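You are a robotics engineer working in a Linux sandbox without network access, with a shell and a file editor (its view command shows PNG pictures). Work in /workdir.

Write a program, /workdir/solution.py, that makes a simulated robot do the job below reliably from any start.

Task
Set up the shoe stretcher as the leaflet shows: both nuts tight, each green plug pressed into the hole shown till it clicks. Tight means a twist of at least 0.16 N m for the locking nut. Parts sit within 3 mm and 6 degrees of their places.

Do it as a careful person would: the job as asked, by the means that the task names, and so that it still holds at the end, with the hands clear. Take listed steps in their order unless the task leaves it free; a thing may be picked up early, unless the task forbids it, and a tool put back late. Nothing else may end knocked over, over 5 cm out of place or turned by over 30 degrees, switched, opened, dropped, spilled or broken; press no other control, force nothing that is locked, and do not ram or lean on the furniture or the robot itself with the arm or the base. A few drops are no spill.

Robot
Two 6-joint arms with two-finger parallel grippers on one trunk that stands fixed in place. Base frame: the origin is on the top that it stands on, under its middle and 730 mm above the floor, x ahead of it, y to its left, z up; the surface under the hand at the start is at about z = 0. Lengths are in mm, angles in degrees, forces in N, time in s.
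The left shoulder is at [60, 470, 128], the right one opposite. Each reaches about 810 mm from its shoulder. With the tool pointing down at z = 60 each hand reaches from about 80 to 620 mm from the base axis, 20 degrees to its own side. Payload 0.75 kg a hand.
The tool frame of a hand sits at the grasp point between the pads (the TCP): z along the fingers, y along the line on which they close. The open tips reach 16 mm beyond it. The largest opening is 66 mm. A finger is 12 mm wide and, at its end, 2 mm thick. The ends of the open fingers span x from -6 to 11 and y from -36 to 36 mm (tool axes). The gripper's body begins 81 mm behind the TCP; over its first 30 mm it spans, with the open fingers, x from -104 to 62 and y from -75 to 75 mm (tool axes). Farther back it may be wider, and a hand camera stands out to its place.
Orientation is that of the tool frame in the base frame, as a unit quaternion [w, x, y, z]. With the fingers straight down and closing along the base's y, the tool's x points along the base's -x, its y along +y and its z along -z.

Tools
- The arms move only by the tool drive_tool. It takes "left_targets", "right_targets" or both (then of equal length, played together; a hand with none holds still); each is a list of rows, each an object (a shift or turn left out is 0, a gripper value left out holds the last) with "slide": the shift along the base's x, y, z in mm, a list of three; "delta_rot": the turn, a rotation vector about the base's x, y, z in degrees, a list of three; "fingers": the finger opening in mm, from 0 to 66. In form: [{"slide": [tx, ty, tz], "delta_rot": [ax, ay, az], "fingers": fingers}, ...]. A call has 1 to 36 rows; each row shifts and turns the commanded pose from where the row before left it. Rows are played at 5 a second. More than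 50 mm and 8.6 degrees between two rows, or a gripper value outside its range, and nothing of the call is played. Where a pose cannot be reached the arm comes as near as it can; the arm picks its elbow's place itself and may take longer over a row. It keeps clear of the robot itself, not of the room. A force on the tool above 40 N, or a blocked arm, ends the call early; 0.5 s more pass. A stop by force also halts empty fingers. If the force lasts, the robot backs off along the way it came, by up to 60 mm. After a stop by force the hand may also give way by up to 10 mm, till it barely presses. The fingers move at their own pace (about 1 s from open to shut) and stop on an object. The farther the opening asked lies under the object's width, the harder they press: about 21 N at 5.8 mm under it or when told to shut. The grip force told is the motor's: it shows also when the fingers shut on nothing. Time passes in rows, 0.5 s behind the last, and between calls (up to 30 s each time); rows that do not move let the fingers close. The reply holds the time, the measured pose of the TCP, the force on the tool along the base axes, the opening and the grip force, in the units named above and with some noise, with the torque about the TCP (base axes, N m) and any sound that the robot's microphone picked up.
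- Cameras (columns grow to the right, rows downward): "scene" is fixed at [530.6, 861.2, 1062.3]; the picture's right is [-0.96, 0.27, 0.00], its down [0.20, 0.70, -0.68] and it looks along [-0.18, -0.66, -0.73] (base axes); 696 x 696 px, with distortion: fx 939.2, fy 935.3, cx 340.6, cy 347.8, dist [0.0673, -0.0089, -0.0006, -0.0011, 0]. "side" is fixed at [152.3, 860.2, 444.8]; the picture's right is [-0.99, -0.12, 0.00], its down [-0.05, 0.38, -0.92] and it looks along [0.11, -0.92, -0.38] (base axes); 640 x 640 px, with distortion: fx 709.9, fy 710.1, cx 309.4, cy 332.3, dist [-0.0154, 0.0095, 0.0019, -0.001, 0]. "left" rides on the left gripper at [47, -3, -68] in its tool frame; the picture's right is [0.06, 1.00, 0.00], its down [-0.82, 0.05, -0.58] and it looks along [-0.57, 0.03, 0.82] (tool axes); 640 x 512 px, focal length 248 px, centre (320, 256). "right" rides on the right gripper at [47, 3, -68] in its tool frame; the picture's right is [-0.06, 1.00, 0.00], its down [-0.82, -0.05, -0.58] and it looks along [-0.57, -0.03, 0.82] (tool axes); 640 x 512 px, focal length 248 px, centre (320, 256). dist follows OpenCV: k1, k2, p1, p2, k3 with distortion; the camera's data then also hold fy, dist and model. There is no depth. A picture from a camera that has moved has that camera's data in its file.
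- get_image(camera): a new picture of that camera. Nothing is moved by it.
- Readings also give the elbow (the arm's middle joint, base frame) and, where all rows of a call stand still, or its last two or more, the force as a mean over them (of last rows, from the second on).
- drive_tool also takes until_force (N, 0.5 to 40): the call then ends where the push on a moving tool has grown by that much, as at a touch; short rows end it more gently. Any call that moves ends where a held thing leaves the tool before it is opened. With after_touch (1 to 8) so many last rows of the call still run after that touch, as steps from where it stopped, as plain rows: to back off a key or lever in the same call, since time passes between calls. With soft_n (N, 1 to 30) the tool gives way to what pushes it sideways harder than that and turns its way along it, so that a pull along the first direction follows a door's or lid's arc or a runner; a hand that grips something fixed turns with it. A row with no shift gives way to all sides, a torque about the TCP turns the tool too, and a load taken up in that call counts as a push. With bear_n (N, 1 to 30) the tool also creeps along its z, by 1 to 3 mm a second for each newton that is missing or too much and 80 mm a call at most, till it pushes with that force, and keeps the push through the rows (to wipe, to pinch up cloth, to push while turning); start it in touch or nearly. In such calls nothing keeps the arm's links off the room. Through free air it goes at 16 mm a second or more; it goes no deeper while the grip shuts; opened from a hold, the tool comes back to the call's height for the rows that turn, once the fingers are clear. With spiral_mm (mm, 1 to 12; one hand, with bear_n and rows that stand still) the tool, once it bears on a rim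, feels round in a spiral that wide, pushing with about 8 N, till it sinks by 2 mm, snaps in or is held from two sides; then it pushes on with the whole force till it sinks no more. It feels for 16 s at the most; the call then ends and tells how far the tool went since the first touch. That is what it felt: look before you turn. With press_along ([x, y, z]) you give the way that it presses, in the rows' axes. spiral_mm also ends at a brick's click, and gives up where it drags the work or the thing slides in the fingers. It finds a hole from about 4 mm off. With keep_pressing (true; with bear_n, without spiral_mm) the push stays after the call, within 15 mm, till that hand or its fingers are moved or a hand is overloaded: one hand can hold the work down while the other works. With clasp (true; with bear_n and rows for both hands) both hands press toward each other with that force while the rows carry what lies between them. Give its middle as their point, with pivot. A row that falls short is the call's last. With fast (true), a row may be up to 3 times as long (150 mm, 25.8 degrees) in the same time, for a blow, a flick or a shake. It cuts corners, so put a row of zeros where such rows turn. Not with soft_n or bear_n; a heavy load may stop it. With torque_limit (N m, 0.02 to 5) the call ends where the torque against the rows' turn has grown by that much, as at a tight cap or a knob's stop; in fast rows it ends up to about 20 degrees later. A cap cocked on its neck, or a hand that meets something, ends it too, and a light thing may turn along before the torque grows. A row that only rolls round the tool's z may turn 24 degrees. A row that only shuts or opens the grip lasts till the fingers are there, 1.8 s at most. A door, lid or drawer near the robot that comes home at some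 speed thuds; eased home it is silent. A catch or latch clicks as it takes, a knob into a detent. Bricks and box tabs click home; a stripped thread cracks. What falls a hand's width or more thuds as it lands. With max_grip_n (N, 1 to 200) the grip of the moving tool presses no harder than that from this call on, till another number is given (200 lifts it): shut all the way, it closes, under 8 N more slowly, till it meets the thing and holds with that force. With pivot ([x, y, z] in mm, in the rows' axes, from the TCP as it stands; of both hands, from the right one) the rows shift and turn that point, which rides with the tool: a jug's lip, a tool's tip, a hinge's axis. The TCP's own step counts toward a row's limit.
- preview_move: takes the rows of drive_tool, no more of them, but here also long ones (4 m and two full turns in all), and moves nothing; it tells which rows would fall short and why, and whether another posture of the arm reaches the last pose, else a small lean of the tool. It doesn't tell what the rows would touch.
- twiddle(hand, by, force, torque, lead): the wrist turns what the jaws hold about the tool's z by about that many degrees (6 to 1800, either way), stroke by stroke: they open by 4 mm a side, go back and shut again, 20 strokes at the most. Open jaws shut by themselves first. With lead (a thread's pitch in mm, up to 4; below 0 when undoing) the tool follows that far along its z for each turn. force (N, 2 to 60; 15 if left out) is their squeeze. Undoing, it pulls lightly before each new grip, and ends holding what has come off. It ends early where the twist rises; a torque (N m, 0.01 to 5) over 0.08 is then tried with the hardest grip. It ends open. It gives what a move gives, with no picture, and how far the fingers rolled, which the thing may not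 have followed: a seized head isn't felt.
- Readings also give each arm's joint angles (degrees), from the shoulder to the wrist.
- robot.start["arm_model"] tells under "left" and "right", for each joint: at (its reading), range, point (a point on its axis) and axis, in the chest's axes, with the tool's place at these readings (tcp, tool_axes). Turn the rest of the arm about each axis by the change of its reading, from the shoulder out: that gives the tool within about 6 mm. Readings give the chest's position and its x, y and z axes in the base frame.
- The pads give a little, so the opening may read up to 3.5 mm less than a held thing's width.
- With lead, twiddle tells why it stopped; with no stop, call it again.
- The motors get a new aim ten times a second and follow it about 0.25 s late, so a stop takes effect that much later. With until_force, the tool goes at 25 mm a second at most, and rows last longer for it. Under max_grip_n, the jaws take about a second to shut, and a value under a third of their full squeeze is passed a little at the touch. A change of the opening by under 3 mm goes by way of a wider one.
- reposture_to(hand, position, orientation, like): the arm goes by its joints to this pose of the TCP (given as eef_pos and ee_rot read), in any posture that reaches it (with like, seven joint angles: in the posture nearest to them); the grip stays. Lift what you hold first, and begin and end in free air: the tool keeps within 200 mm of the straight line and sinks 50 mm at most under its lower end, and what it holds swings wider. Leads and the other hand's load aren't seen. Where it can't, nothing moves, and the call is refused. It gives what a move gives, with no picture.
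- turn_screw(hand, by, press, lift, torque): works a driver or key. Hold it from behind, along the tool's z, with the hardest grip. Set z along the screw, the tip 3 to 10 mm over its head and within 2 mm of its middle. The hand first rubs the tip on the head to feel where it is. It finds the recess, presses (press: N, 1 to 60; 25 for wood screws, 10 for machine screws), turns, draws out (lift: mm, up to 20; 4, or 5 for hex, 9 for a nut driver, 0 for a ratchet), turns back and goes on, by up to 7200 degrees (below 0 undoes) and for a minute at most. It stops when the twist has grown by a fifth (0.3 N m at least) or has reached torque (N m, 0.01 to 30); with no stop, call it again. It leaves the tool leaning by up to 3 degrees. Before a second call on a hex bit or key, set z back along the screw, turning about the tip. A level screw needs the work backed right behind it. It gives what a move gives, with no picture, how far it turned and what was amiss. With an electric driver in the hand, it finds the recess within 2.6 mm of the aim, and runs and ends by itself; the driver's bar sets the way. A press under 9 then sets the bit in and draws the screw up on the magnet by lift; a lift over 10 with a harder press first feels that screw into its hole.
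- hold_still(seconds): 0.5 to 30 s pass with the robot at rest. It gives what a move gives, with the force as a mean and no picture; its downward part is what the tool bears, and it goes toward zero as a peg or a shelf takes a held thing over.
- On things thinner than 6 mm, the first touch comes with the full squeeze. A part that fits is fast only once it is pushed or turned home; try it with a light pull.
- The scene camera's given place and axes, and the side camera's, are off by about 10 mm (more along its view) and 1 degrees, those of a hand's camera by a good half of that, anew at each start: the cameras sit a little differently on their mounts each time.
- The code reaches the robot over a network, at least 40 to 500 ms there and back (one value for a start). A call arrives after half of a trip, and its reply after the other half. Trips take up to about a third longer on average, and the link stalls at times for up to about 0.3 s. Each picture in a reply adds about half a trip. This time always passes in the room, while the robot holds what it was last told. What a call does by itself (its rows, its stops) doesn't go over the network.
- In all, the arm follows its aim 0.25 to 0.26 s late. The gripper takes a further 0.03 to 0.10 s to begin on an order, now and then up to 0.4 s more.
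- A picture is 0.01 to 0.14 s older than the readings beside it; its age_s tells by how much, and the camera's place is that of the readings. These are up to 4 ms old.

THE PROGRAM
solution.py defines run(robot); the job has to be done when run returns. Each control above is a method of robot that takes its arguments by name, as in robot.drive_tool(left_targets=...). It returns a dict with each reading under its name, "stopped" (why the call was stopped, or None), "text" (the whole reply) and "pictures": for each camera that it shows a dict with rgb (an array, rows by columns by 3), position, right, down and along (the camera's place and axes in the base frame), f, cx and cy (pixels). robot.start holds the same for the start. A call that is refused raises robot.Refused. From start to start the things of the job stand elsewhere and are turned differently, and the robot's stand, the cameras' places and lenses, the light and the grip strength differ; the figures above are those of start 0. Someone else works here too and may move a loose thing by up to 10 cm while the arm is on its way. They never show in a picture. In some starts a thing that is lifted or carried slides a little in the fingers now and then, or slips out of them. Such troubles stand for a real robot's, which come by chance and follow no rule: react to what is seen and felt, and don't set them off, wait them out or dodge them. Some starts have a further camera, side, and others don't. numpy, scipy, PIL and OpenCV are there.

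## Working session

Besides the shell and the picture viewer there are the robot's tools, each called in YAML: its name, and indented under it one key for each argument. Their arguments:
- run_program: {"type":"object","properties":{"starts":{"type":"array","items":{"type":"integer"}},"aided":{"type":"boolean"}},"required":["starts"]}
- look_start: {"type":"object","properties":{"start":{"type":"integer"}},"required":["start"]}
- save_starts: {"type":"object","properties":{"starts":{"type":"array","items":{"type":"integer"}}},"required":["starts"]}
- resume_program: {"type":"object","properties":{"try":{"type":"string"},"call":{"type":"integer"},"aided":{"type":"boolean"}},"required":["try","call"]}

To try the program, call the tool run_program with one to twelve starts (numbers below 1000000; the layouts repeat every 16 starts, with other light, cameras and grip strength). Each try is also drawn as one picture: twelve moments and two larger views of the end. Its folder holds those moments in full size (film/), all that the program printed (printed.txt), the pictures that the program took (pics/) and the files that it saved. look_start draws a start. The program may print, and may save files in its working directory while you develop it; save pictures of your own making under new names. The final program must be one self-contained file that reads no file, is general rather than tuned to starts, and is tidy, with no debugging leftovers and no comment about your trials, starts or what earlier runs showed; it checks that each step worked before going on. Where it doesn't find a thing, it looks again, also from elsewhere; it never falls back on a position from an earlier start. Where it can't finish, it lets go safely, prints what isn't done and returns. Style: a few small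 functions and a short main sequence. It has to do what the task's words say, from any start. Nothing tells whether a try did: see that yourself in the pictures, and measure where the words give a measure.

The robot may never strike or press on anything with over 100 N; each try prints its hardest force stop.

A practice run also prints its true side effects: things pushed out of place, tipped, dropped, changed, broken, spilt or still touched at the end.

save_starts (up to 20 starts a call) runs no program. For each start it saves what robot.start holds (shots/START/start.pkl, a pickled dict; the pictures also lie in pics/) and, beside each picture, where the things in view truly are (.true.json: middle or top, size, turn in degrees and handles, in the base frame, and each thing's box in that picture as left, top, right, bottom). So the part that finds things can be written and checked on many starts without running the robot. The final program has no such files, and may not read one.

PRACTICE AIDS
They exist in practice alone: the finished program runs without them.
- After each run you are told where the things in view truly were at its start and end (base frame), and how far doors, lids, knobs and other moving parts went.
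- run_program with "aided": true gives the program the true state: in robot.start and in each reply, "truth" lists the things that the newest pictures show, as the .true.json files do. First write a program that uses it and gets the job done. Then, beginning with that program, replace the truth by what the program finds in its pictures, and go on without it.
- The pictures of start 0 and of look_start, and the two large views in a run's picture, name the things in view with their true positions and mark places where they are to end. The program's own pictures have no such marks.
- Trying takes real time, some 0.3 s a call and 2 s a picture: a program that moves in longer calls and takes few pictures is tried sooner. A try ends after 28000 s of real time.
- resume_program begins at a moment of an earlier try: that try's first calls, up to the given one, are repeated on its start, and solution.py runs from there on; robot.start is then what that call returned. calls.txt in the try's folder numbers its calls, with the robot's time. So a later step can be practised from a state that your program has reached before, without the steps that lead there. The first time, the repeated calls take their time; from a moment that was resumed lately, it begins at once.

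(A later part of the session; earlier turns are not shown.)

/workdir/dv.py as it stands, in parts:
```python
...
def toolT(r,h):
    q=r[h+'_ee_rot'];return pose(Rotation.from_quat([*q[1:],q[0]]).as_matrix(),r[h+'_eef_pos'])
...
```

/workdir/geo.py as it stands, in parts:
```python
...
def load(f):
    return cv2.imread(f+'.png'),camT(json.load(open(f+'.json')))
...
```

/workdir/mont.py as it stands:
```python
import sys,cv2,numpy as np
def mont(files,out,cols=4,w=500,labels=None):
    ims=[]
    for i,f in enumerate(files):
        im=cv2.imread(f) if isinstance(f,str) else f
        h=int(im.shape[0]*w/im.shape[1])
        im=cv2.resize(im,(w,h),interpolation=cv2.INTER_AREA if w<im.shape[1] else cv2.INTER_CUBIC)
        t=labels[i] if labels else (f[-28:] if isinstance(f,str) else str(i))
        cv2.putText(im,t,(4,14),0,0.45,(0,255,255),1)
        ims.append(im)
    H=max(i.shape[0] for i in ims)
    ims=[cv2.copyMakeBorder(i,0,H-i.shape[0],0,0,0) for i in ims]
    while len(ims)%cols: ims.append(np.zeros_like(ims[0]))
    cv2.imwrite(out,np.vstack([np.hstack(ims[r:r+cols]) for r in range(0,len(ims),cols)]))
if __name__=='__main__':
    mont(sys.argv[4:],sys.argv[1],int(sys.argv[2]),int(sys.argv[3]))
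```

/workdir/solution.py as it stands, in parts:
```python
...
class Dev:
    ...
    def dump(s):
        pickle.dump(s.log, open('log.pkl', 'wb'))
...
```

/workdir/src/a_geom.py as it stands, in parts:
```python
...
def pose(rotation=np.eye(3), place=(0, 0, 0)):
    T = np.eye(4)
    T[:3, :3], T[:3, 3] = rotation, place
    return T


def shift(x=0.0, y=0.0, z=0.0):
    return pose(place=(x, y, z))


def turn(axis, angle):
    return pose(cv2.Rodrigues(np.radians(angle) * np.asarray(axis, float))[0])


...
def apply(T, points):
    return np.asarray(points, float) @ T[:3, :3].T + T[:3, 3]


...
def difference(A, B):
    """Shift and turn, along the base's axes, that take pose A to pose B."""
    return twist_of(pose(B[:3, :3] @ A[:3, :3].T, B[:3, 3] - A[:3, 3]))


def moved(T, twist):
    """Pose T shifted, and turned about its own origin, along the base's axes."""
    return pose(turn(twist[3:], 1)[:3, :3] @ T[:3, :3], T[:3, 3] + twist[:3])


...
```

View /workdir/start0/pics/000_scene.png

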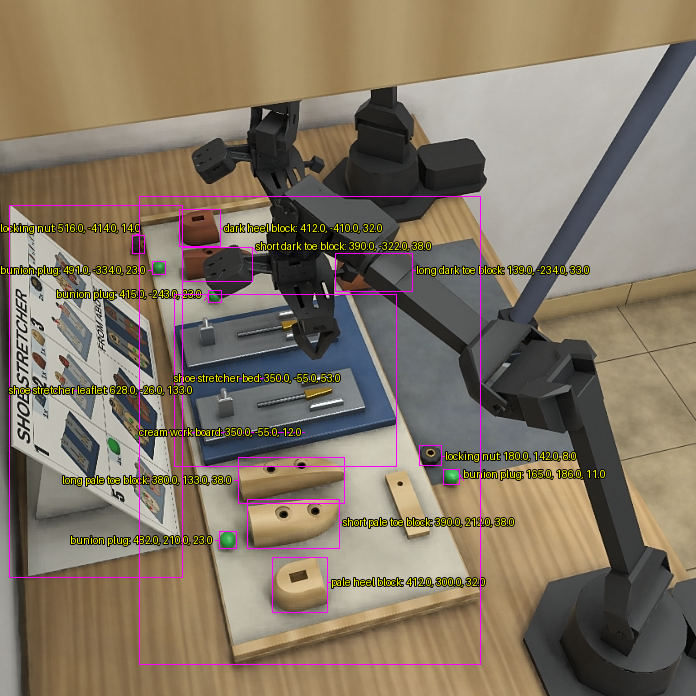

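View /workdir/runs/003_start0/pics/007_right.png

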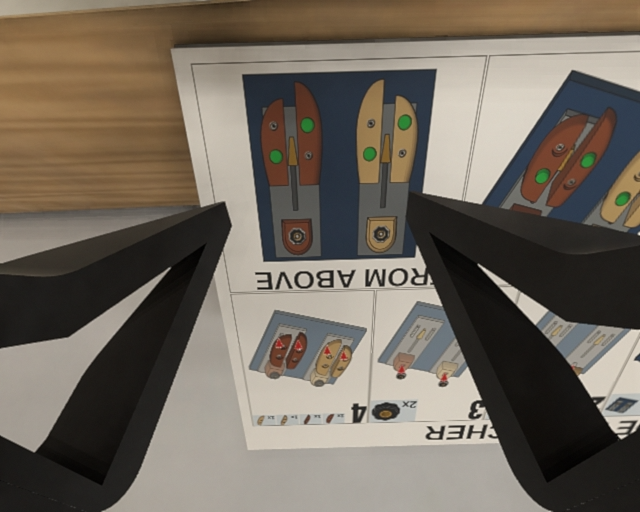

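```bash
cd /workdir && cat > src/d_kin.py <<'EOF'


# ---------------------------------------------------------------- the arms' joints

UPPER_ARM, FOREARM, HAND = np.array([59.55, 0, 300]), 300.0, 199.7
LOWEST, HIGHEST = np.array([[-175, -104, 14, -175, -105, -175], [175, 70, 178, 175, 126, 175]], float)


class Chain:
    """The six joints of one arm: waist, shoulder, elbow, forearm roll, wrist pitch and wrist roll."""

    def __init__(self, side):
        self.side, self.shoulder = side, np.array([60, 470.0 * side, 128])
        self.axes = np.array([-side * Z, Y, Y, -side * Z, Y, -side * Z])
        self.links = np.array([self.shoulder, (0, 0, 0), UPPER_ARM, FOREARM * Z, (0, 0, 0), (0, 0, 0)])

    def frames(self, angles):
        steps = [shift(*link) @ turn(axis, angle) for link, axis, angle in zip(self.links, self.axes, angles)]
        return list(itertools.accumulate(steps, np.matmul))

    def tool(self, angles):
        return self.frames(angles)[-1] @ shift(z=HAND)

    def slopes(self, angles):
        """How the tool shifts and turns for each degree of each joint."""
        frames = np.array(self.frames(angles))
        axes = np.einsum("nij,nj->ni", frames[:, :3, :3], self.axes)
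        return np.c_[np.radians(np.cross(axes, apply(frames[-1], HAND * Z) - frames[:, :3, 3])), axes].T

    def angles(self, tool):
        """The joint angles for a pose, or for a stack of poses, with the elbow up and the wrist bent down."""
        x, y, z = np.moveaxis(tool[..., :3, 3] - HAND * tool[..., :3, 2] - self.shoulder, -1, 0)
        upper, crook = np.linalg.norm(UPPER_ARM), np.arctan2(UPPER_ARM[0], UPPER_ARM[2])
        bend = np.arccos(np.clip((x * x + y * y + z * z - upper ** 2 - FOREARM ** 2) / (2 * upper * FOREARM), -1, 1))
        waist, elbow = np.arctan2(y, x), bend + crook
        shoulder = np.arctan2(np.hypot(x, y), z) - crook - np.arctan2(FOREARM * np.sin(bend), upper + FOREARM * np.cos(bend))
        forearm = Rotation.from_euler("ZY", np.stack([waist, shoulder + elbow], -1)).as_matrix()
        wrist = np.swapaxes(forearm, -1, -2) @ tool[..., :3, :3]
        roll, spin = np.arctan2(wrist[..., 1, 2], wrist[..., 0, 2]), np.arctan2(wrist[..., 2, 1], -wrist[..., 2, 0])
        pitch = np.arccos(np.clip(wrist[..., 2, 2], -1, 1))
        return np.degrees(np.stack([waist, shoulder, elbow, roll, pitch, spin], -1)) * self.axes.sum(1)

    def margin(self, tool):
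        """How many degrees are left to the nearest joint limit."""
        angles = self.angles(tool)
        return np.minimum(angles - LOWEST, HIGHEST - angles).min(-1)
EOF
cat > t8.py <<'EOF'
from dv import *
J=[0,1,3,4,5,6]
np.set_printoptions(precision=2)
s=int(sys.argv[1])
log=pickle.load(open(f'runs/005_start{s}/log.pkl','rb'))
st=pickle.load(open(f'shots/{s}/start.pkl','rb'))
for h,sd in (('left',1),('right',-1)):
    ch=Chain(sd);cmd=toolT(st,h);q0=np.array(st[h+'_joint angles'])[J]
    print(h,q0,ch.angles(cmd)-q0,st[h+'_force'])
    qp=ch.angles(cmd)
    for name,k,r in log:
        if name=='drive_tool' and h+'_targets' in k:
            for row in k[h+'_targets']: cmd=moved(cmd,np.r_[row.get('slide',[0,0,0]),row.get('delta_rot',[0,0,0])])
        elif name!='hold_still': continue
        T=toolT(r,h);q=ch.angles(T);qc=ch.angles(cmd)
        Jm=ch.slopes(q);tau=Jm[:3].T@r[h+'_force']*180/np.pi/1000+Jm[3:].T@r[h+'_ft_torque']
        if name=='drive_tool':print(q.round(),'dq',(qc-qp).round(1),'e',qc-q,'tau',tau,r['stopped'] or '')
        qp=qc
EOF
python3 t8.py 1 | cut -c1-210
```

```text
left [52.6 19.5 63.3  0.  98.2 52.2] [-0.05 -0.04  0.01 -0.04  0.01  0.  ] [0.3, 0.6, 0.8]
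[42.  2. 93. -0. 85. 42.] dq [-10.4 -18.2  30.6   0.  -13.4 -10. ] e [ 0.17 -0.71  0.78  0.02 -0.55 -0.06] tau [-0.1  -0.14 -2.52 -0.08 -1.55 -0.02] 
[34. 15. 95. 14. 90. 32.] dq [ -8.6  15.    0.7  13.6   5.  -11.3] e [-0.13  1.35 -0.03  0.01  0.28 -0.88] tau [-0.16 -0.96 -0.76 -0.08 -0.11  0.02] 
[34. 15. 95. 14. 90. 32.] dq [0. 0. 0. 0. 0. 0.] e [-0.15  1.1   0.   -0.14  0.19 -0.63] tau [-0.06 -0.71 -0.6   0.01 -0.15  0.02] 
[34. 15. 95. 14. 90. 31.] dq [0. 0. 0. 0. 0. 0.] e [-0.09  1.02 -0.05 -0.25  0.09 -0.54] tau [-0.06 -0.74 -1.    0.12 -0.24 -0.02] 
[34. 15. 95. 14. 90. 31.] dq [0. 0. 0. 0. 0. 0.] e [-0.03  1.05 -0.14 -0.3   0.05 -0.58] tau [-0.03 -0.87 -1.01  0.16 -0.17  0.03] 
[34. 15. 95. 14. 90. 31.] dq [0. 0. 0. 0. 0. 0.] e [-0.04  1.05 -0.25 -0.25  0.   -0.48] tau [ 0.09 -0.44  0.38 -0.05  0.32 -0.01] 
[50. 13. 80.  0. 89. 49.] dq [ 16.5  -3.2 -15.4 -13.6  -1.4  18.9] e [ 0.05  0.06 -0.56 -0.35 -0.22  0.38] tau [-0.    1.07  1.48  0.04  0.5  -0.01] 
[ 58.  32.  44.  -0. 103.  58.] dq [  7.5  19.9 -36.8  -0.5  15.5   8. ] e [-0.02  1.2  -1.97 -0.24  1.06  0.13] tau [-0.25  1.99  3.67 -0.04  2.64 -0.03] 
[62. 34. 58. -1. 87. 63.] dq [  4.5   1.3  15.7   0.2 -16.    4.5] e [-0.27  0.78 -0.28  0.5   0.43 -0.31] tau [-0.22 -1.77 -1.44 -0.06 -0.25 -0.01] 
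[ 53.  57.  15.   7. 113.  56.] dq [-11.8  25.6 -46.9   9.1  28.2  -8.7] e [-2.53  2.49 -3.43  2.14  3.15 -2.02] tau [-0.25 -0.16  0.44 -0.14  0.93  0.03] 
[ 54.  57.  15.   7. 112.  56.] dq [14.6  1.6  0.  -6.3 -7.3 11.5] e [11.12  4.11 -3.98 -3.95 -3.27  9.41] tau [-0.04  0.17  0.01  0.05 -0.11 -0.04] 
[62. 35. 59.  1. 87.  2.] dq [  6.9  -1.2   0.   -3.7  -5.  -53.9] e [ 10.18  25.37 -47.97  -2.02  16.43   9.13] tau [-0.11 -1.24 -3.88  0.04 -2.81  0.02] 
[ 47.  13.  93.  10.  62. -37.] dq [-10.9 -36.9  65.8   8.  -44.6 -33.4] e [ 14.18  10.59 -15.77  -3.48  -2.89  14.89] tau [-0.3   0.39 -2.62  0.02 -1.9  -0.04] 
[ 81.  34.  63. -17.  82.  82.] dq [ 26.9  40.2 -65.8 -28.5  46.  103.6] e [  6.94  29.55 -51.86  -4.77  22.77  -0.89] tau [-0.21  1.2   3.06  0.42  2.01 -0.01] 
[ 59.  56.  15.  -2. 104. -24.] dq [ -27.7   -2.5    0.    25.3    0.3 -140. ] e [  1.64   4.8   -4.22   5.44   1.44 -34.47] tau [ 0.06 -0.24  0.39 -0.03  0.9   0.04] 
[ 59.  57.  15.  -2. 104. -20.] dq [  2.7  -0.8   0.   12.1 -10.6 138.3] e [  4.32   3.69  -4.04  17.36  -9.43 100.15] tau [-0.01 -0.34 -0.36 -0.07 -0.33  0.01] 
[63. 34. 59. -1. 88. 63.] dq [ 11.6  -1.5   0.  -25.3  -2.6  85.8] e [ 11.93  24.21 -48.2   -8.33   4.36 102.88] tau [ 0.12 -0.79 -3.22  0.01 -2.47 -0.02] 
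[ 18. -13.  98.   1.  96.  18.] dq [-29.3 -76.2  88.7  11.2 -16.2 -27.3] e [ 27.29  -4.33   2.11   0.34 -19.62 120.08] tau [-0.07  1.23  1.4  -0.08 -0.11  0.02] 
right [ 49.8   3.9  75.   -0.1 102.   49.6] [-0.04 -0.01 -0.    0.   -0.07  0.03] [-1.4, -1.2, 0.4]
[ 19. -13.  99.   0.  95.  19.] dq [-31.3 -17.8  24.7   0.1  -7.7 -31.2] e [-0.12 -0.7   1.13 -0.29 -0.93 -0.37] tau [ 0.04 -0.19 -2.18  0.02 -1.11  0.  ] 
[ 26. -11. 106.   0.  84.  26.] dq [  8.2   3.6   7.7  -0.5 -11.2   8.2] e [ 0.79  0.75  0.92 -0.52 -1.15  0.63] tau [-0.01 -0.83 -0.89  0.02  0.13  0.01] 
[ 20.   8. 107.   8.  88.  18.] dq [-6.5 20.  -0.9  8.2  4.9 -8.9] e [-0.33  1.3  -0.48 -0.13 -0.23 -0.41] tau [ 0.23  0.09  1.02 -0.02  0.42  0.03] 
[ 20.   9. 107.   8.  88.  18.] dq [0. 0. 0. 0. 0. 0.] e [-0.32  1.07 -0.41 -0.2  -0.31 -0.37] tau [ 0.11 -0.23  1.01 -0.06  0.71  0.04] 
[ 20.   8. 107.   8.  88.  18.] dq [0. 0. 0. 0. 0. 0.] e [-0.18  1.12 -0.45 -0.51 -0.21 -0.38] tau [ 0.12 -0.15  0.76  0.11  0.42 -0.  ] 
[ 20.   9. 107.   8.  88.  18.] dq [0. 0. 0. 0. 0. 0.] e [-0.17  1.1  -0.44 -0.51 -0.2  -0.37] tau [0.23 0.09 0.75 0.09 0.27 0.04] 
[ 20.   9. 107.   8.  88.  18.] dq [0. 0. 0. 0. 0. 0.] e [-0.13  1.02 -0.37 -0.53 -0.31 -0.34] tau [ 0.04 -0.29  0.43  0.05  0.3   0.03] 
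[38. -1. 99.  0. 84. 38.] dq [ 18.1 -11.4  -8.1  -8.1  -4.2  20.3] e [ 0.19 -0.58 -0.4  -0.49 -0.62  0.44] tau [-0.    1.51  0.97  0.1  -0.21  0.02] 
[49. 10. 77. -1. 91. 50.] dq [ 11.4  12.2 -21.3  -0.5   7.2  11.7] e [ 0.15  0.09 -0.14 -0.19  0.17  0.01] tau [0.28 0.91 2.77 0.24 1.5  0.01] 
[55. 13. 91. -0. 76. 55.] dq [  5.7   3.5  13.4   0.6 -15.3   5.4] e [-0.17  0.78 -0.03  0.1  -0.02  0.01] tau [-0.17 -1.09 -1.04 -0.19 -0.08 -0.04] 
[43. 32. 62.  6. 94. 43.] dq [-12.7  18.9 -30.1   6.9  19.2 -12.4] e [-0.31  0.79 -1.66  0.25  0.72 -0.41] tau [-0.11  1.07  2.89 -0.3   1.86  0.01] 
[63. 38. 52.  0. 90. 63.] dq [ 20.2   5.9 -10.5  -6.5  -3.8  19.8] e [-0.28  1.1  -2.41 -0.05  1.04 -0.04] tau [ 0.08  1.37  3.39  0.06  2.61 -0.06] 
[55. 15. 89.  1. 77. -5.] dq [ -8.  -24.2  39.3   0.  -14.9 -67.6] e [ 0.17 -0.8   0.01 -0.62 -0.62  0.3 ] tau [ 0.56 -0.2  -2.68  0.21 -1.73 -0.02] 
[ 34.   1. 109.  14.  61. -52.] dq [-20.4 -15.2  21.2  12.7 -17.3 -46.1] e [ 0.5  -1.19  1.32 -0.8  -1.87  0.55] tau [-0.19  0.16 -2.36  0.1  -1.47 -0.05] 
[ 78.  13.  98. -17.  69.  84.] dq [ 43.6  14.  -13.7 -29.6  10.4 134.9] e [-0.34  0.75 -1.11  0.16  0.16 -0.22] tau [-0.67  0.47  2.57  0.23  1.45  0.06] 
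[ 45.  42.  42.   1.  99. -75.] dq [ -33.2   27.4  -53.8   16.6   27.4 -158.7] e [ 0.13 -0.74  1.02 -0.88 -2.02 -0.23] tau [-0.17  2.04  3.51 -0.03  2.61  0.01] 
[51. 25. 74. 20. 81. 98.] dq [  6.6 -17.5  31.9  20.7 -16.  172.6] e [-0.1  -1.33  0.62  0.99 -0.85 -0.67] tau [-1.28 -0.23 -3.16 -0.01 -2.34 -0.02] 
[55. 14. 90.  2. 77. 54.] dq [  3.3 -10.   15.1 -18.8  -4.  -44.1] e [ 0.11 -0.64 -0.11  0.01 -0.1  -0.65] tau [ 0.03 -0.2  -3.04  0.17 -1.95 -0.  ] 
[55. 14. 90.  2. 77. 54.] dq [0. 0. 0. 0. 0. 0.] e [ 0.09 -0.61 -0.17  0.   -0.08 -0.67] tau [-0.34  0.04 -2.26 -0.05 -1.51  0.02] 
[55. 14. 90.  2. 77. 54.] dq [0. 0. 0. 0. 0. 0.] e [ 0.09 -0.58 -0.19  0.   -0.09 -0.67] tau [ 0.01 -0.05 -2.33  0.14 -1.55  0.06] 
[55. 14. 90.  2. 77. 54.] dq [-0.2  0.2 -0.3  0.   0.1 -0.2] e [-0.14 -0.35 -0.5   0.01 -0.01 -0.56] tau [ 0.29  0.2  -1.44  0.21 -1.08  0.02] 
[54. 14. 90.  2. 77. 54.] dq [-0.2  0.2 -0.3  0.   0.1 -0.2] e [-0.28 -0.15 -0.77  0.01  0.06 -0.57] tau [-0.08  0.01 -1.33  0.1  -0.82  0.03] 
[54. 14. 90.  2. 77. 53.] dq [-0.2  0.2 -0.3  0.   0.1 -0.2] e [-0.28  0.08 -1.04  0.01  0.1  -0.58] tau [0.23 0.84 0.97 0.16 0.29 0.03] 
[54. 14. 90.  2. 77. 53.] dq [-0.2  0.2 -0.3  0.   0.1 -0.2] e [-0.31  0.36 -1.08 -0.    0.29 -0.61] tau [0.04 0.84 2.23 0.02 1.04 0.01] 
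[54. 14. 89.  2. 77. 53.] dq [ 0.2 -0.2  0.3 -0.  -0.1  0.2] e [-0.09  0.14 -0.65  0.09  0.13 -0.53] tau [-0.17  0.11  0.03 -0.03 -0.05  0.01] 
[54. 14. 89.  2. 77. 53.] dq [ 0.2 -0.2  0.3 -0.  -0.1  0.2] e [ 0.13 -0.09 -0.34  0.09  0.05 -0.31] tau [ 0.06 -0.68 -2.52  0.09 -1.41 -0.04] 
[54. 14. 90.  2. 77. 53.] dq [ 0.2 -0.2  0.3 -0.  -0.1  0.2] e [ 0.26 -0.28 -0.18  0.06 -0.09 -0.18] tau [ 0.08 -0.24 -2.24  0.11 -1.38 -0.02] 
[55. 14. 90.  2. 77. 54.] dq [ 0.2 -0.2  0.3 -0.  -0.1  0.2] e [ 0.1  -0.44 -0.29  0.03  0.02 -0.21] tau [-0.03 -0.23 -2.6   0.1  -1.63  0.01] 
[55. 14. 90.  2. 77. 54.] dq [ 0.2 -0.2  0.3 -0.  -0.1  0.2] e [ 0.02 -0.69 -0.1   0.07 -0.16 -0.41] tau [-0.28  0.12 -2.53 -0.04 -1.71 -0.02] 
[55. 14. 90.  2. 76. 54.] dq [ 0.   0.1  0.3  0.  -0.4 -0. ] e [-0.09 -0.54 -0.1   0.1  -0.15 -0.53] tau [-0.5  -0.31 -2.56 -0.15 -1.55 -0.  ] 
[55. 14. 91.  2. 76. 54.] dq [ 0.   0.1  0.3  0.  -0.4 -0. ] e [-0.13 -0.41 -0.09  0.13 -0.13 -0.58] tau [-0.67 -0.78 -2.73 -0.26 -1.43 -0.  ] 
[55. 14. 91.  2. 75. 54.] dq [ 0.   0.1  0.3  0.  -0.4 -0. ] e [-0.09 -0.23 -0.26  0.06 -0.05 -0.53] tau [-0.08 -0.44 -2.43  0.06 -1.4   0.01] 
[55. 14. 92.  2. 75. 54.] dq [ 0.   0.1  0.3  0.  -0.4 -0. ] e [-0.12 -0.18 -0.41  0.13 -0.04 -0.57] tau [-0.11 -0.02 -2.2  -0.   -1.42 -0.01] 
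[55. 14. 92.  2. 75. 54.] dq [ 0.  -0.1 -0.3 -0.   0.4  0. ] e [-0.13 -0.26 -0.69  0.12  0.32 -0.57] tau [-0.01  0.39 -0.75  0.02 -0.85 -0.  ] 
[55. 14. 92.  2. 75. 54.] dq [ 0.  -0.1 -0.3 -0.   0.4  0. ] e [-0.11 -0.34 -0.94  0.09  0.5  -0.53] tau [-0.21  0.9  -0.51 -0.07 -0.96 -0.02] 
[55. 14. 92.  2. 76. 54.] dq [ 0.  -0.1 -0.3 -0.   0.4  0. ] e [-0.13 -0.4  -1.21  0.1   0.41 -0.56] tau [ 0.36  1.01  0.49  0.19 -0.27  0.01] 
[55. 13. 92.  2. 76. 54.] dq [ 0.  -0.1 -0.3 -0.   0.4  0. ] e [-0.16 -0.4  -1.54  0.14  0.48 -0.59] tau [-0.07  1.67  1.02  0.05 -0.23  0.  ] 
[55. 13. 91.  2. 76. 54.] dq [ 0.  -0.1 -0.3 -0.   0.4  0. ] e [-0.16 -0.45 -1.5   0.14  0.49 -0.47] tau [ 0.07  1.69  1.08  0.08 -0.21  0.  ] 
[55. 13. 91.  2. 77. 54.] dq [ 0.2  0.3 -0.4 -0.   0.1  0.2] e [ 0.03 -0.12 -1.48  0.01  0.32 -0.25] tau [-0.02  1.61  1.66  0.    0.25  0.  ] 
[55. 13. 90.  2. 77. 54.] dq [ 0.2  0.3 -0.4 -0.   0.1  0.2] e [ 0.18  0.18 -1.46  0.06  0.32 -0.23] tau [-0.35  1.6   2.11 -0.13  0.58  0.01] 
[55. 13. 90.  2. 77. 55.] dq [ 0.2  0.3 -0.4 -0.   0.1  0.2] e [ 0.11  0.57 -1.54  0.08  0.59 -0.31] tau [-0.21  1.08  1.93 -0.08  0.71 -0.01] 
[55. 13. 89.  2. 77. 55.] dq [ 0.2  0.3 -0.4 -0.   0.1  0.2] e [-0.02  0.83 -1.27  0.21  0.28 -0.36] tau [-0.09  0.81  2.71 -0.08  1.42 -0.01] 
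[55. 13. 89.  2. 77. 55.] dq [-0.2 -0.3  0.4  0.  -0.1 -0.2] e [-0.12  0.46 -0.71  0.11  0.03 -0.34] tau [-0.04  0.12  0.53  0.02  0.24 -0.  ] 
[55. 13. 89.  2. 77. 54.] dq [-0.2 -0.3  0.4  0.  -0.1 -0.2] e [-0.27  0.18 -0.35  0.11 -0.05 -0.27] tau [ 0.01 -0.78 -1.91  0.08 -0.84  0.05] 
[55. 13. 89.  2. 77. 54.] dq [-0.2 -0.3  0.4  0.  -0.1 -0.2] e [-0.35 -0.12 -0.16  0.18 -0.04 -0.24] tau [ 0.19 -0.68 -2.15  0.19 -1.09  0.02] 
[55. 13. 90.  2. 77. 54.] dq [-0.2 -0.3  0.4  0.  -0.1 -0.2] e [-0.32 -0.39 -0.26  0.03 -0.05 -0.17] tau [-0.23 -0.17 -2.56 -0.03 -1.64  0.02] 
[ 18. -13.  99.   1.  95.  18.] dq [-36.8 -26.7   8.8  -1.3  17.7 -35.6] e [ 0.31 -0.51 -0.14 -0.54 -0.31  0.29] tau [ 0.26  1.11  1.09  0.25 -0.18  0.05] 
```

```bash
cd /workdir
cat > exp.py <<'EOF'
import os, pickle, time
def toolT(r,h):
    q=r[h+'_ee_rot'];return pose(Rotation.from_quat([*q[1:],q[0]]).as_matrix(),r[h+'_eef_pos'])
DOWN=pose(np.diag([-1.,1,-1]))
def run(robot):
    log=[]
    H={}
    for h,s in (('left',1),('right',-1)):
        H[h]=dict(ch=Chain(s),cmd=toolT(robot.start,h),s=s)
    print(robot.preview_move(left_targets=[dict(slide=[10,0,0])])['text'][:600])
    def play(paths,tag):
        k={}
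        for h,Q in paths.items():
            rows=[]
            for q in Q:
                T=H[h]['ch'].tool(q);d=difference(H[h]['cmd'],T);H[h]['cmd']=T
                rows.append(dict(slide=list(d[:3]),delta_rot=list(d[3:])))
            k[h+'_targets']=rows
        r=robot.drive_tool(**k)
        log.append((tag,{h:(H[h]['cmd'],toolT(r,h),r[h+'_force'],r[h+'_ft_torque']) for h in H},r['time_s'],r['stopped'],r['text'][:300]))
    rng=np.random.default_rng(1)
    P=[(330,250,200,0,0),(200,250,120,0,0),(450,300,120,0,0),(500,200,130,0,10),(560,300,130,-20,15),(350,300,150,70,0),(350,300,150,-100,0),(400,250,150,-30,35),(300,250,200,-30,-35),(250,470,100,0,0),(590,250,90,0,5),(330,250,200,0,0)]
    for x,y,z,yaw,lean in P:
        q1={h:v['ch'].angles(shift(x,y*v['s'],z)@turn(Z,yaw*v['s'])@turn(Y,-lean)@DOWN) for h,v in H.items()}
        if x>500: q1={h:q+np.array([30,0,0,0,0,0]) for h,q in q1.items()}
        q0={h:v['ch'].angles(v['cmd']) for h,v in H.items()}
        n=int(abs(q1['left']-q0['left']).max()/3.2)+4
        ts=np.linspace(0,1,n+1)[1:]
        for i in range(0,n,36): play({h:[q0[h]+(q1[h]-q0[h])*t for t in ts[i:i+36]] for h in H},'go')
        play({h:[q1[h]] for h in H},'rest')
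        for sg in ([1,1,1,1,1,1],[-1,-1,-1,-1,-1,-1],[1,1,-1,1,-1,1],[-1,-1,1,-1,1,-1]):
            d=np.array(sg)*[1,1.5,1.5,1.5,1.5,1.5]
            play({h:[q1[h]+d] for h in H},'step')
            play({h:[q1[h]+d] for h in H},'rest')
    for k in range(4):
        play({h:[q1[h]+d]*10 for h in H},'creep')
    pickle.dump(log,open('log.pkl','wb'))
EOF
cat src/a_geom.py src/d_kin.py exp.py > solution.py
```

```text
(no output)
```

run_program:
  starts: [2,4,8]
  aided: true

```text
start 2: the program crashed; ended at 6 s after 6 calls; force stops 0; side effects: none; picture: runs/006_start2/film.png
truly, at the start (base frame, mm): long pale toe block middle [380.0, 183.0, 38.0], turned -90.0 degrees; short pale toe block middle [390.0, 262.0, 38.0], turned -90.0 degrees; pale heel block middle [412.0, 350.0, 32.0], turned -90.0 degrees; long dark toe block middle [380.0, -193.0, 38.0], turned -90.0 degrees; short dark toe block middle [390.0, -272.0, 38.0], turned -90.0 degrees; dark heel block middle [412.0, -360.0, 32.0], turned -90.0 degrees; bunion plug middle [148.0, 259.0, 11.0], turned 152.0 degrees; bunion plug middle [154.0, 77.0, 11.0], turned 34.0 degrees; locking nut middle [208.0, 224.0, 20.0], turned 4.0 degrees; bunion plug middle [238.0, -347.0, 23.0], turned 122.0 degrees; bunion plug middle [293.0, -350.0, 23.0], turned 70.0 degrees; locking nut middle [142.0, -192.0, 8.0], turned -130.0 degrees; shoe stretcher bed middle [350.0, -5.0, 53.0], turned -90.0 degrees; cream work board middle [350.0, -5.0, 12.0], turned -90.0 degrees; shoe stretcher leaflet middle [620.0, 90.0, 133.0], turned -90.0 degrees
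truly, at the end (base frame, mm): long pale toe block middle [380.0, 183.0, 38.0], turned -90.0 degrees; short pale toe block middle [390.0, 262.0, 38.0], turned -90.0 degrees; pale heel block middle [412.0, 350.0, 32.0], turned -90.0 degrees; long dark toe block middle [380.0, -193.0, 38.0], turned -90.0 degrees; short dark toe block middle [390.0, -272.0, 38.0], turned -90.0 degrees; dark heel block middle [412.0, -360.0, 32.0], turned -90.0 degrees; bunion plug middle [148.0, 259.0, 11.0], turned 152.0 degrees; bunion plug middle [154.0, 77.0, 11.0], turned 34.0 degrees; locking nut middle [208.0, 224.0, 20.0], turned 4.0 degrees; bunion plug middle [238.0, -347.0, 23.0], turned 122.0 degrees; bunion plug middle [293.0, -350.0, 23.0], turned 70.0 degrees; locking nut middle [142.0, -192.0, 8.0], turned -130.0 degrees; shoe stretcher bed middle [350.0, -5.0, 53.0], turned -90.0 degrees; cream work board middle [350.0, -5.0, 12.0], turned -90.0 degrees; shoe stretcher leaflet middle [620.0, 90.0, 133.0], turned -90.0 degrees
every row is in reach
Traceback (most recent call last):
  File "solution.py", line 152, in run
    play({h:[q1[h]+d] for h in H},'step')
    ~~~~^^^^^^^^^^^^^^^^^^^^^^^^^^^^^^^^^
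  File "solution.py", line 138, in play
    r=robot.drive_tool(**k)
Refused: row 1 steps farther than a row can; nothing moved

start 4: the program crashed; ended at 8 s after 6 calls; force stops 0; side effects: none; picture: runs/006_start4/film.png
truly, at the start (base frame, mm): long pale toe block middle [380.0, 83.0, 38.0], turned -90.0 degrees; short pale toe block middle [390.0, 162.0, 38.0], turned -90.0 degrees; pale heel block middle [412.0, 250.0, 32.0], turned -90.0 degrees; long dark toe block middle [445.0, -282.0, 38.0], turned -86.0 degrees; short dark toe block middle [141.0, -245.0, 26.0], turned -154.0 degrees; dark heel block middle [412.0, -460.0, 32.0], turned -90.0 degrees; bunion plug middle [204.0, 145.0, 23.0], turned -4.0 degrees; bunion plug middle [144.0, 15.0, 11.0], turned -150.0 degrees; locking nut middle [248.0, 88.0, 20.0], turned 142.0 degrees; bunion plug middle [329.0, -383.0, 23.0], turned -169.0 degrees; bunion plug middle [280.0, -318.0, 23.0], turned 3.0 degrees; locking nut middle [271.0, -452.0, 20.0], turned 28.0 degrees; shoe stretcher bed middle [350.0, -105.0, 53.0], turned -90.0 degrees; cream work board middle [350.0, -105.0, 12.0], turned -90.0 degrees; shoe stretcher leaflet middle [636.0, -75.0, 133.0], turned -90.0 degrees
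truly, at the end (base frame, mm): long pale toe block middle [380.0, 83.0, 38.0], turned -90.0 degrees; short pale toe block middle [390.0, 162.0, 38.0], turned -90.0 degrees; pale heel block middle [412.0, 250.0, 32.0], turned -90.0 degrees; long dark toe block middle [445.0, -282.0, 38.0], turned -86.0 degrees; short dark toe block middle [141.0, -245.0, 26.0], turned -154.0 degrees; dark heel block middle [412.0, -460.0, 32.0], turned -90.0 degrees; bunion plug middle [204.0, 145.0, 23.0], turned -4.0 degrees; bunion plug middle [144.0, 15.0, 11.0], turned -150.0 degrees; locking nut middle [248.0, 88.0, 20.0], turned 142.0 degrees; bunion plug middle [329.0, -383.0, 23.0], turned -169.0 degrees; bunion plug middle [280.0, -318.0, 23.0], turned 3.0 degrees; locking nut middle [271.0, -452.0, 20.0], turned 28.0 degrees; shoe stretcher bed middle [350.0, -105.0, 53.0], turned -90.0 degrees; cream work board middle [350.0, -105.0, 12.0], turned -90.0 degrees; shoe stretcher leaflet middle [636.0, -75.0, 133.0], turned -90.0 degrees
every row is in reach
Traceback (most recent call last):
  File "solution.py", line 152, in run
    play({h:[q1[h]+d] for h in H},'step')
    ~~~~^^^^^^^^^^^^^^^^^^^^^^^^^^^^^^^^^
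  File "solution.py", line 138, in play
    r=robot.drive_tool(**k)
Refused: row 1 steps farther than a row can; nothing moved

start 8: the program crashed; ended at 8 s after 6 calls; force stops 0; side effects: none; picture: runs/006_start8/film.png
truly, at the start (base frame, mm): long pale toe block middle [380.0, 133.0, 38.0], turned -90.0 degrees; short pale toe block middle [146.0, 40.0, 26.0], turned -9.0 degrees; pale heel block middle [412.0, 300.0, 32.0], turned -90.0 degrees; long dark toe block middle [380.0, -243.0, 38.0], turned -90.0 degrees; short dark toe block middle [390.0, -322.0, 38.0], turned -90.0 degrees; dark heel block middle [412.0, -410.0, 32.0], turned -90.0 degrees; bunion plug middle [155.0, -47.0, 11.0], turned 82.0 degrees; bunion plug middle [494.0, 318.0, 23.0], turned 136.0 degrees; locking nut middle [481.0, 245.0, 20.0], turned -44.0 degrees; bunion plug middle [161.0, -172.0, 11.0], turned -145.0 degrees; bunion plug middle [293.0, -501.0, 11.0], turned -76.0 degrees; locking nut middle [234.0, -246.0, 20.0], turned -52.0 degrees; shoe stretcher bed middle [350.0, -55.0, 53.0], turned -90.0 degrees; cream work board middle [350.0, -55.0, 12.0], turned -90.0 degrees; shoe stretcher leaflet middle [638.0, -28.0, 133.0], turned -91.0 degrees
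truly, at the end (base frame, mm): long pale toe block middle [380.0, 133.0, 38.0], turned -90.0 degrees; short pale toe block middle [146.0, 40.0, 26.0], turned -9.0 degrees; pale heel block middle [412.0, 300.0, 32.0], turned -90.0 degrees; long dark toe block middle [380.0, -243.0, 38.0], turned -90.0 degrees; short dark toe block middle [390.0, -322.0, 38.0], turned -90.0 degrees; dark heel block middle [412.0, -410.0, 32.0], turned -90.0 degrees; bunion plug middle [155.0, -47.0, 11.0], turned 82.0 degrees; bunion plug middle [494.0, 318.0, 23.0], turned 136.0 degrees; locking nut middle [481.0, 245.0, 20.0], turned -44.0 degrees; bunion plug middle [161.0, -172.0, 11.0], turned -145.0 degrees; bunion plug middle [293.0, -501.0, 11.0], turned -76.0 degrees; locking nut middle [234.0, -246.0, 20.0], turned -52.0 degrees; shoe stretcher bed middle [350.0, -55.0, 53.0], turned -90.0 degrees; cream work board middle [350.0, -55.0, 12.0], turned -90.0 degrees; shoe stretcher leaflet middle [638.0, -28.0, 133.0], turned -91.0 degrees
every row is in reach
Traceback (most recent call last):
  File "solution.py", line 152, in run
    play({h:[q1[h]+d] for h in H},'step')
    ~~~~^^^^^^^^^^^^^^^^^^^^^^^^^^^^^^^^^
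  File "solution.py", line 138, in play
    r=robot.drive_tool(**k)
Refused: row 1 steps farther than a row can; nothing moved
```

```bash
cd /workdir && python3 - <<'EOF'
s=open('exp.py').read()
s=s.replace("play({h:[q1[h]+d] for h in H},'step')","play({h:[(H[h]['ch'].angles(H[h]['cmd'])+q1[h]+d)/2,q1[h]+d] for h in H},'step')")
s=s.replace("    print(robot.preview_move(left_targets=[dict(slide=[10,0,0])])['text'][:600])\n","")
s=s.replace("n=int(abs(q1['left']-q0['left']).max()/3.2)+4","n=int(max(abs(q1[h]-q0[h]).sum() for h in H)/8)+3")
s=s.replace("        if x>500: q1={h:q+np.array([30,0,0,0,0,0]) for h,q in q1.items()}\n","        if x>500: q1={h:q+np.array([10,0,0,0,0,0]) for h,q in q1.items()}\n")
s=s.replace("(500,200,130,0,10),(560,300,130,-20,15)","(470,200,150,0,10),(510,250,150,-20,15)").replace("(590,250,90,0,5)","(560,200,130,0,0)")
s=s.replace("if x>500:","if x>550:").replace("np.array([10,0,0,0,0,0])","np.array([20,0,0,0,0,0])")
open('exp.py','w').write(s)
EOF
cat src/a_geom.py src/d_kin.py exp.py > solution.py; cat > mock0.py <<'EOF'
import pickle,runpy,numpy as np
g=runpy.run_path('solution.py')
class R:
    start=pickle.load(open('shots/2/start.pkl','rb'))
    def drive_tool(s,**k):
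        for h in ('left','right'):
            for r in k.get(h+'_targets',[]):
                assert np.linalg.norm(r['slide'])<50 and np.linalg.norm(r['delta_rot'])<8.6,r
        return dict(s.start,stopped=None,text='')
import os;os.chdir('tmp');g['run'](R())
for t,d,*_ in pickle.load(open('log.pkl','rb')):
    if t=='go': print(d['left'][0][:3,3].round(),g['Chain'](1).angles(d['left'][0]).round())
EOF
python3 mock0.py
```

```text
[330. 250. 200.] [39. -2. 98.  0. 84. 39.]
[200. 250. 120.] [ 58. -14. 127.  -0.  68.  58.]
[450. 300. 120.] [24. 15. 90. -0. 74. 24.]
[470. 200. 150.] [36. 21. 76. -6. 74. 37.]
[510. 250. 150.] [27. 19. 81. -2. 66.  7.]
[350. 300. 150.] [ 30.  -2. 108.  -0.  74. 100.]
[350. 300. 150.] [ 30.  -2. 108.  -0.  74. -70.]
[400. 250. 150.] [ 34.  -8. 122.  -4.  32.   7.]
[300. 250. 200.] [ 39.  16.  81.   6. 118.  10.]
[250. 470. 100.] [ -0. -27. 141.  -0.  66.  -0.]
[467. 114. 156.] [41. 42. 40. -0. 99. 24.]
[438.  45. 130.] [ 48.  54.  22.   0. 104.  28.]
[330. 250. 200.] [39. -2. 98.  0. 84. 39.]
```

run_program:
  starts: [2,20,40]
  aided: true

```text
start 2: the program ran to its end; ended at 164 s after 125 calls; force stops 0; side effects: none; picture: runs/007_start2/film.png
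truly, at the start (base frame, mm): long pale toe block middle [380.0, 183.0, 38.0], turned -90.0 degrees; short pale toe block middle [390.0, 262.0, 38.0], turned -90.0 degrees; pale heel block middle [412.0, 350.0, 32.0], turned -90.0 degrees; long dark toe block middle [380.0, -193.0, 38.0], turned -90.0 degrees; short dark toe block middle [390.0, -272.0, 38.0], turned -90.0 degrees; dark heel block middle [412.0, -360.0, 32.0], turned -90.0 degrees; bunion plug middle [148.0, 259.0, 11.0], turned 152.0 degrees; bunion plug middle [154.0, 77.0, 11.0], turned 34.0 degrees; locking nut middle [208.0, 224.0, 20.0], turned 4.0 degrees; bunion plug middle [238.0, -347.0, 23.0], turned 122.0 degrees; bunion plug middle [293.0, -350.0, 23.0], turned 70.0 degrees; locking nut middle [142.0, -192.0, 8.0], turned -130.0 degrees; shoe stretcher bed middle [350.0, -5.0, 53.0], turned -90.0 degrees; cream work board middle [350.0, -5.0, 12.0], turned -90.0 degrees; shoe stretcher leaflet middle [620.0, 90.0, 133.0], turned -90.0 degrees
truly, at the end (base frame, mm): long pale toe block middle [380.0, 183.0, 38.0], turned -90.0 degrees; short pale toe block middle [390.0, 262.0, 38.0], turned -90.0 degrees; pale heel block middle [412.0, 350.0, 32.0], turned -90.0 degrees; long dark toe block middle [380.0, -193.0, 38.0], turned -90.0 degrees; short dark toe block middle [390.0, -272.0, 38.0], turned -90.0 degrees; dark heel block middle [412.0, -360.0, 32.0], turned -90.0 degrees; bunion plug middle [148.0, 259.0, 11.0], turned 152.0 degrees; bunion plug middle [154.0, 77.0, 11.0], turned 34.0 degrees; locking nut middle [208.0, 224.0, 20.0], turned 4.0 degrees; bunion plug middle [238.0, -347.0, 23.0], turned 122.0 degrees; bunion plug middle [293.0, -350.0, 23.0], turned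 70.0 degrees; locking nut middle [142.0, -192.0, 8.0], turned -130.0 degrees; shoe stretcher bed middle [350.0, -5.0, 53.0], turned -90.0 degrees; cream work board middle [350.0, -5.0, 12.0], turned -90.0 degrees; shoe stretcher leaflet middle [620.0, 90.0, 133.0], turned -90.0 degrees

start 20: the program ran to its end; ended at 170 s after 125 calls; force stops 0; side effects: none; picture: runs/007_start20/film.png
truly, at the start (base frame, mm): long pale toe block middle [380.0, 83.0, 38.0], turned -90.0 degrees; short pale toe block middle [390.0, 162.0, 38.0], turned -90.0 degrees; pale heel block middle [412.0, 250.0, 32.0], turned -90.0 degrees; long dark toe block middle [445.0, -282.0, 38.0], turned -86.0 degrees; short dark toe block middle [141.0, -245.0, 26.0], turned -154.0 degrees; dark heel block middle [412.0, -460.0, 32.0], turned -90.0 degrees; bunion plug middle [204.0, 145.0, 23.0], turned -4.0 degrees; bunion plug middle [144.0, 15.0, 11.0], turned -150.0 degrees; locking nut middle [248.0, 88.0, 20.0], turned 142.0 degrees; bunion plug middle [329.0, -383.0, 23.0], turned -169.0 degrees; bunion plug middle [280.0, -318.0, 23.0], turned 3.0 degrees; locking nut middle [271.0, -452.0, 20.0], turned 28.0 degrees; shoe stretcher bed middle [350.0, -105.0, 53.0], turned -90.0 degrees; cream work board middle [350.0, -105.0, 12.0], turned -90.0 degrees; shoe stretcher leaflet middle [636.0, -75.0, 133.0], turned -90.0 degrees
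truly, at the end (base frame, mm): long pale toe block middle [380.0, 83.0, 38.0], turned -90.0 degrees; short pale toe block middle [390.0, 162.0, 38.0], turned -90.0 degrees; pale heel block middle [412.0, 250.0, 32.0], turned -90.0 degrees; long dark toe block middle [445.0, -282.0, 38.0], turned -86.0 degrees; short dark toe block middle [141.0, -245.0, 26.0], turned -154.0 degrees; dark heel block middle [412.0, -460.0, 32.0], turned -90.0 degrees; bunion plug middle [204.0, 145.0, 23.0], turned -4.0 degrees; bunion plug middle [144.0, 15.0, 11.0], turned -150.0 degrees; locking nut middle [248.0, 88.0, 20.0], turned 142.0 degrees; bunion plug middle [329.0, -383.0, 23.0], turned -169.0 degrees; bunion plug middle [280.0, -318.0, 23.0], turned 3.0 degrees; locking nut middle [271.0, -452.0, 20.0], turned 28.0 degrees; shoe stretcher bed middle [350.0, -105.0, 53.0], turned -90.0 degrees; cream work board middle [350.0, -105.0, 12.0], turned -90.0 degrees; shoe stretcher leaflet middle [636.0, -75.0, 133.0], turned -90.0 degrees

start 40: the program ran to its end; ended at 189 s after 125 calls; force stops 0; side effects: none; picture: runs/007_start40/film.png
truly, at the start (base frame, mm): long pale toe block middle [380.0, 133.0, 38.0], turned -90.0 degrees; short pale toe block middle [146.0, 40.0, 26.0], turned -9.0 degrees; pale heel block middle [412.0, 300.0, 32.0], turned -90.0 degrees; long dark toe block middle [380.0, -243.0, 38.0], turned -90.0 degrees; short dark toe block middle [390.0, -322.0, 38.0], turned -90.0 degrees; dark heel block middle [412.0, -410.0, 32.0], turned -90.0 degrees; bunion plug middle [155.0, -47.0, 11.0], turned 82.0 degrees; bunion plug middle [494.0, 318.0, 23.0], turned 136.0 degrees; locking nut middle [481.0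, 245.0, 20.0], turned -44.0 degrees; bunion plug middle [161.0, -172.0, 11.0], turned -145.0 degrees; bunion plug middle [293.0, -501.0, 11.0], turned -76.0 degrees; locking nut middle [234.0, -246.0, 20.0], turned -52.0 degrees; shoe stretcher bed middle [350.0, -55.0, 53.0], turned -90.0 degrees; cream work board middle [350.0, -55.0, 12.0], turned -90.0 degrees; shoe stretcher leaflet middle [638.0, -29.0, 133.0], turned -91.0 degrees
truly, at the end (base frame, mm): long pale toe block middle [380.0, 133.0, 38.0], turned -90.0 degrees; short pale toe block middle [146.0, 40.0, 26.0], turned -9.0 degrees; pale heel block middle [412.0, 300.0, 32.0], turned -90.0 degrees; long dark toe block middle [380.0, -243.0, 38.0], turned -90.0 degrees; short dark toe block middle [390.0, -322.0, 38.0], turned -90.0 degrees; dark heel block middle [412.0, -410.0, 32.0], turned -90.0 degrees; bunion plug middle [155.0, -47.0, 11.0], turned 82.0 degrees; bunion plug middle [494.0, 318.0, 23.0], turned 136.0 degrees; locking nut middle [481.0, 245.0, 20.0], turned -44.0 degrees; bunion plug middle [161.0, -172.0, 11.0], turned -145.0 degrees; bunion plug middle [293.0, -501.0, 11.0], turned -76.0 degrees; locking nut middle [234.0, -246.0, 20.0], turned -52.0 degrees; shoe stretcher bed middle [350.0, -55.0, 53.0], turned -90.0 degrees; cream work board middle [350.0, -55.0, 12.0], turned -90.0 degrees; shoe stretcher leaflet middle [638.0, -29.0, 133.0], turned -91.0 degrees
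```

```bash
cd /workdir && cat > t9.py <<'EOF'
from dv import *
np.set_printoptions(precision=2)
for s in (2,20,40):
  log=pickle.load(open(f'runs/007_start{s}/log.pkl','rb'))
  for h,sd in (('left',1),('right',-1)):
    ch=Chain(sd)
    E=[(t,ch.angles(d[h][0])-ch.angles(d[h][1]),ch.angles(d[h][1])) for t,d,*_ in log]
    idx=[i for i,e in enumerate(E) if e[0]=='step']
    out=[]
    for k in range(0,len(idx),4):
        e=[E[i+1][1] for i in idx[k:k+4]];e0=[E[i][1] for i in idx[k:k+4]]
        out.append(np.r_[E[idx[k]][2][[1,2,4]],(e[2]+e[3])/2,abs(e[2]-e[3])/2,abs(e0[2]-e0[3])/2,abs(e[2]-e[1])[[0,1,3,5]]/2])
    out=np.array(out)
    if s==2 and h=='right' or s==20 and h=='left':
        for o in out: print(o[:3].round(),'mid',o[3:9],'band',o[9:15])
    print(s,h,'band',np.median(out[:,9:15],0),'first',np.median(out[:,15:21],0),'creep',E[-1][1]-E[-5][1])
  print([l[4][:80] for l in log if l[3]][:3],np.diff([l[2] for l in log])[2:8])
EOF
python3 t9.py
```

```text
2 left band [0.11 0.55 0.26 0.32 0.16 0.15] first [0.1  0.61 0.27 0.36 0.2  0.23] creep [ 0.01  0.2  -0.25  0.09 -0.02  0.01]
[-1. 99. 86.] mid [-0.04 -0.11  0.11 -0.12 -0.07 -0.13] band [0.05 0.53 0.08 0.27 0.28 0.  ]
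[-14. 128.  69.] mid [ 0.02  0.62 -0.06  0.12 -0.36  0.05] band [0.29 0.54 0.3  0.15 0.1  0.2 ]
[16. 93. 75.] mid [ 0.22  0.03 -0.37 -0.61 -0.05  0.23] band [0.05 0.8  0.38 0.18 0.05 0.06]
[22. 79. 75.] mid [ 0.08 -0.1  -0.73 -0.42  0.46  0.29] band [0.03 0.75 0.18 0.08 0.06 0.08]
[20. 82. 67.] mid [ 0.36 -0.05 -0.85 -0.85  0.14  0.82] band [0.03 0.8  0.5  0.18 0.03 0.02]
[ -2. 109.  76.] mid [-0.45  0.21  0.07  0.69 -0.54 -0.5 ] band [0.01 0.64 0.33 0.32 0.14 0.11]
[ -1. 109.  77.] mid [ 0.33 -0.75  0.63 -0.86 -1.33  0.51] band [0.04 0.63 0.53 0.25 0.12 0.01]
[ -7. 123.  33.] mid [ 0.41 -0.01  0.   -1.42 -0.43  1.57] band [0.14 0.59 0.38 0.32 0.1  0.01]
[ 17.  82. 119.] mid [ 0.22 -0.52  0.52 -0.45 -0.42 -0.18] band [0.13 0.85 0.47 0.1  0.05 0.06]
[-27. 142.  68.] mid [ 0.67  0.99 -0.05 -0.72 -0.86  0.91] band [0.1  0.3  0.25 0.23 0.34 0.18]
[ 54.  23. 105.] mid [ 3.87 -0.13  1.31  0.91  0.4   0.67] band [1.56 1.34 1.06 0.62 0.34 0.1 ]
[-1. 97. 85.] mid [0.58 0.35 1.47 0.84 0.13 0.63] band [0.01 0.44 0.24 0.34 0.1  0.11]
2 right band [0.05 0.63 0.35 0.24 0.1  0.07] first [0.06 0.67 0.36 0.28 0.14 0.07] creep [-0.01  0.17 -0.08  0.09 -0.16 -0.01]
[] [0.8 0.9 0.8 1.  0.8 0.9]
[-1. 98. 86.] mid [ 0.54  0.46  0.43 -0.5  -0.52  0.72] band [0.14 0.51 0.22 0.16 0.05 0.3 ]
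[-15. 128.  70.] mid [-0.39  1.45 -0.09 -0.03 -0.82 -0.19] band [0.03 0.23 0.31 0.32 0.09 0.13]
[16. 92. 76.] mid [ 0.4   0.36 -0.2  -0.81 -0.16  0.51] band [0.12 0.73 0.1  0.14 0.07 0.07]
[22. 78. 76.] mid [ 0.41 -0.02  0.1  -0.9  -0.27  0.73] band [0.14 0.66 0.26 0.16 0.2  0.27]
[20. 82. 68.] mid [ 0.47 -0.18  0.17 -1.31 -0.71  1.  ] band [0.04 0.82 0.24 0.27 0.16 0.21]
[ -2. 109.  77.] mid [-0.36  0.63  0.16  0.72 -0.72 -0.41] band [0.1  0.45 0.32 0.25 0.07 0.01]
[ -1. 107.  79.] mid [ 0.49 -0.75  1.74 -1.03 -2.81  0.73] band [0.16 0.51 0.08 0.11 0.32 0.18]
[ -7. 123.  34.] mid [ 0.72  0.47  0.49 -3.06 -1.09  3.28] band [0.12 0.48 0.18 0.33 0.04 0.14]
[ 17.  81. 120.] mid [ 0.53 -0.41  1.12 -0.93 -0.96 -0.17] band [0.18 0.69 0.61 0.07 0.08 0.14]
[-27. 142.  69.] mid [ 1.19  1.19  0.83 -1.21 -2.01  1.66] band [0.27 0.09 0.12 0.1  0.21 0.37]
[ 53.  25. 103.] mid [ 6.27  1.28 -0.01  0.86  1.55  1.7 ] band [0.3  1.57 3.33 0.32 1.34 0.09]
[-1. 93. 87.] mid [ 8.28 -0.38  6.15  1.63 -1.5   3.99] band [0.02 0.65 0.27 0.03 0.11 0.24]
20 left band [0.13 0.58 0.25 0.16 0.1  0.16] first [0.15 0.64 0.3  0.25 0.09 0.15] creep [ 0.06  0.19 -0.1  -0.   -0.09 -0.05]
20 right band [0.07 0.61 0.31 0.16 0.15 0.08] first [0.07 0.7  0.32 0.24 0.18 0.08] creep [ 0.06  0.26 -0.21 -0.   -0.05  0.06]
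['time_s: 139.1\nleft_eef_pos: [467.3, 80.8, 123.6]\nleft_ee_rot: [-0.01, 0.134, 0.9'] [0.8 1.  0.8 1.  0.8 1. ]
40 left band [0.07 0.61 0.34 0.25 0.12 0.17] first [0.08 0.7  0.39 0.26 0.12 0.24] creep [ 0.07  0.28 -0.31 -0.    0.03  0.07]
40 right band [0.06 0.63 0.36 0.2  0.15 0.12] first [0.09 0.67 0.38 0.23 0.21 0.12] creep [ 0.1   0.3  -0.35 -0.    0.05 -0.02]
['time_s: 155.4\nleft_eef_pos: [472.5, 85.4, 123.6]\nleft_ee_rot: [-0.009, 0.132, 0.'] [0.9 1.2 1.  1.1 1.  1.2]
```

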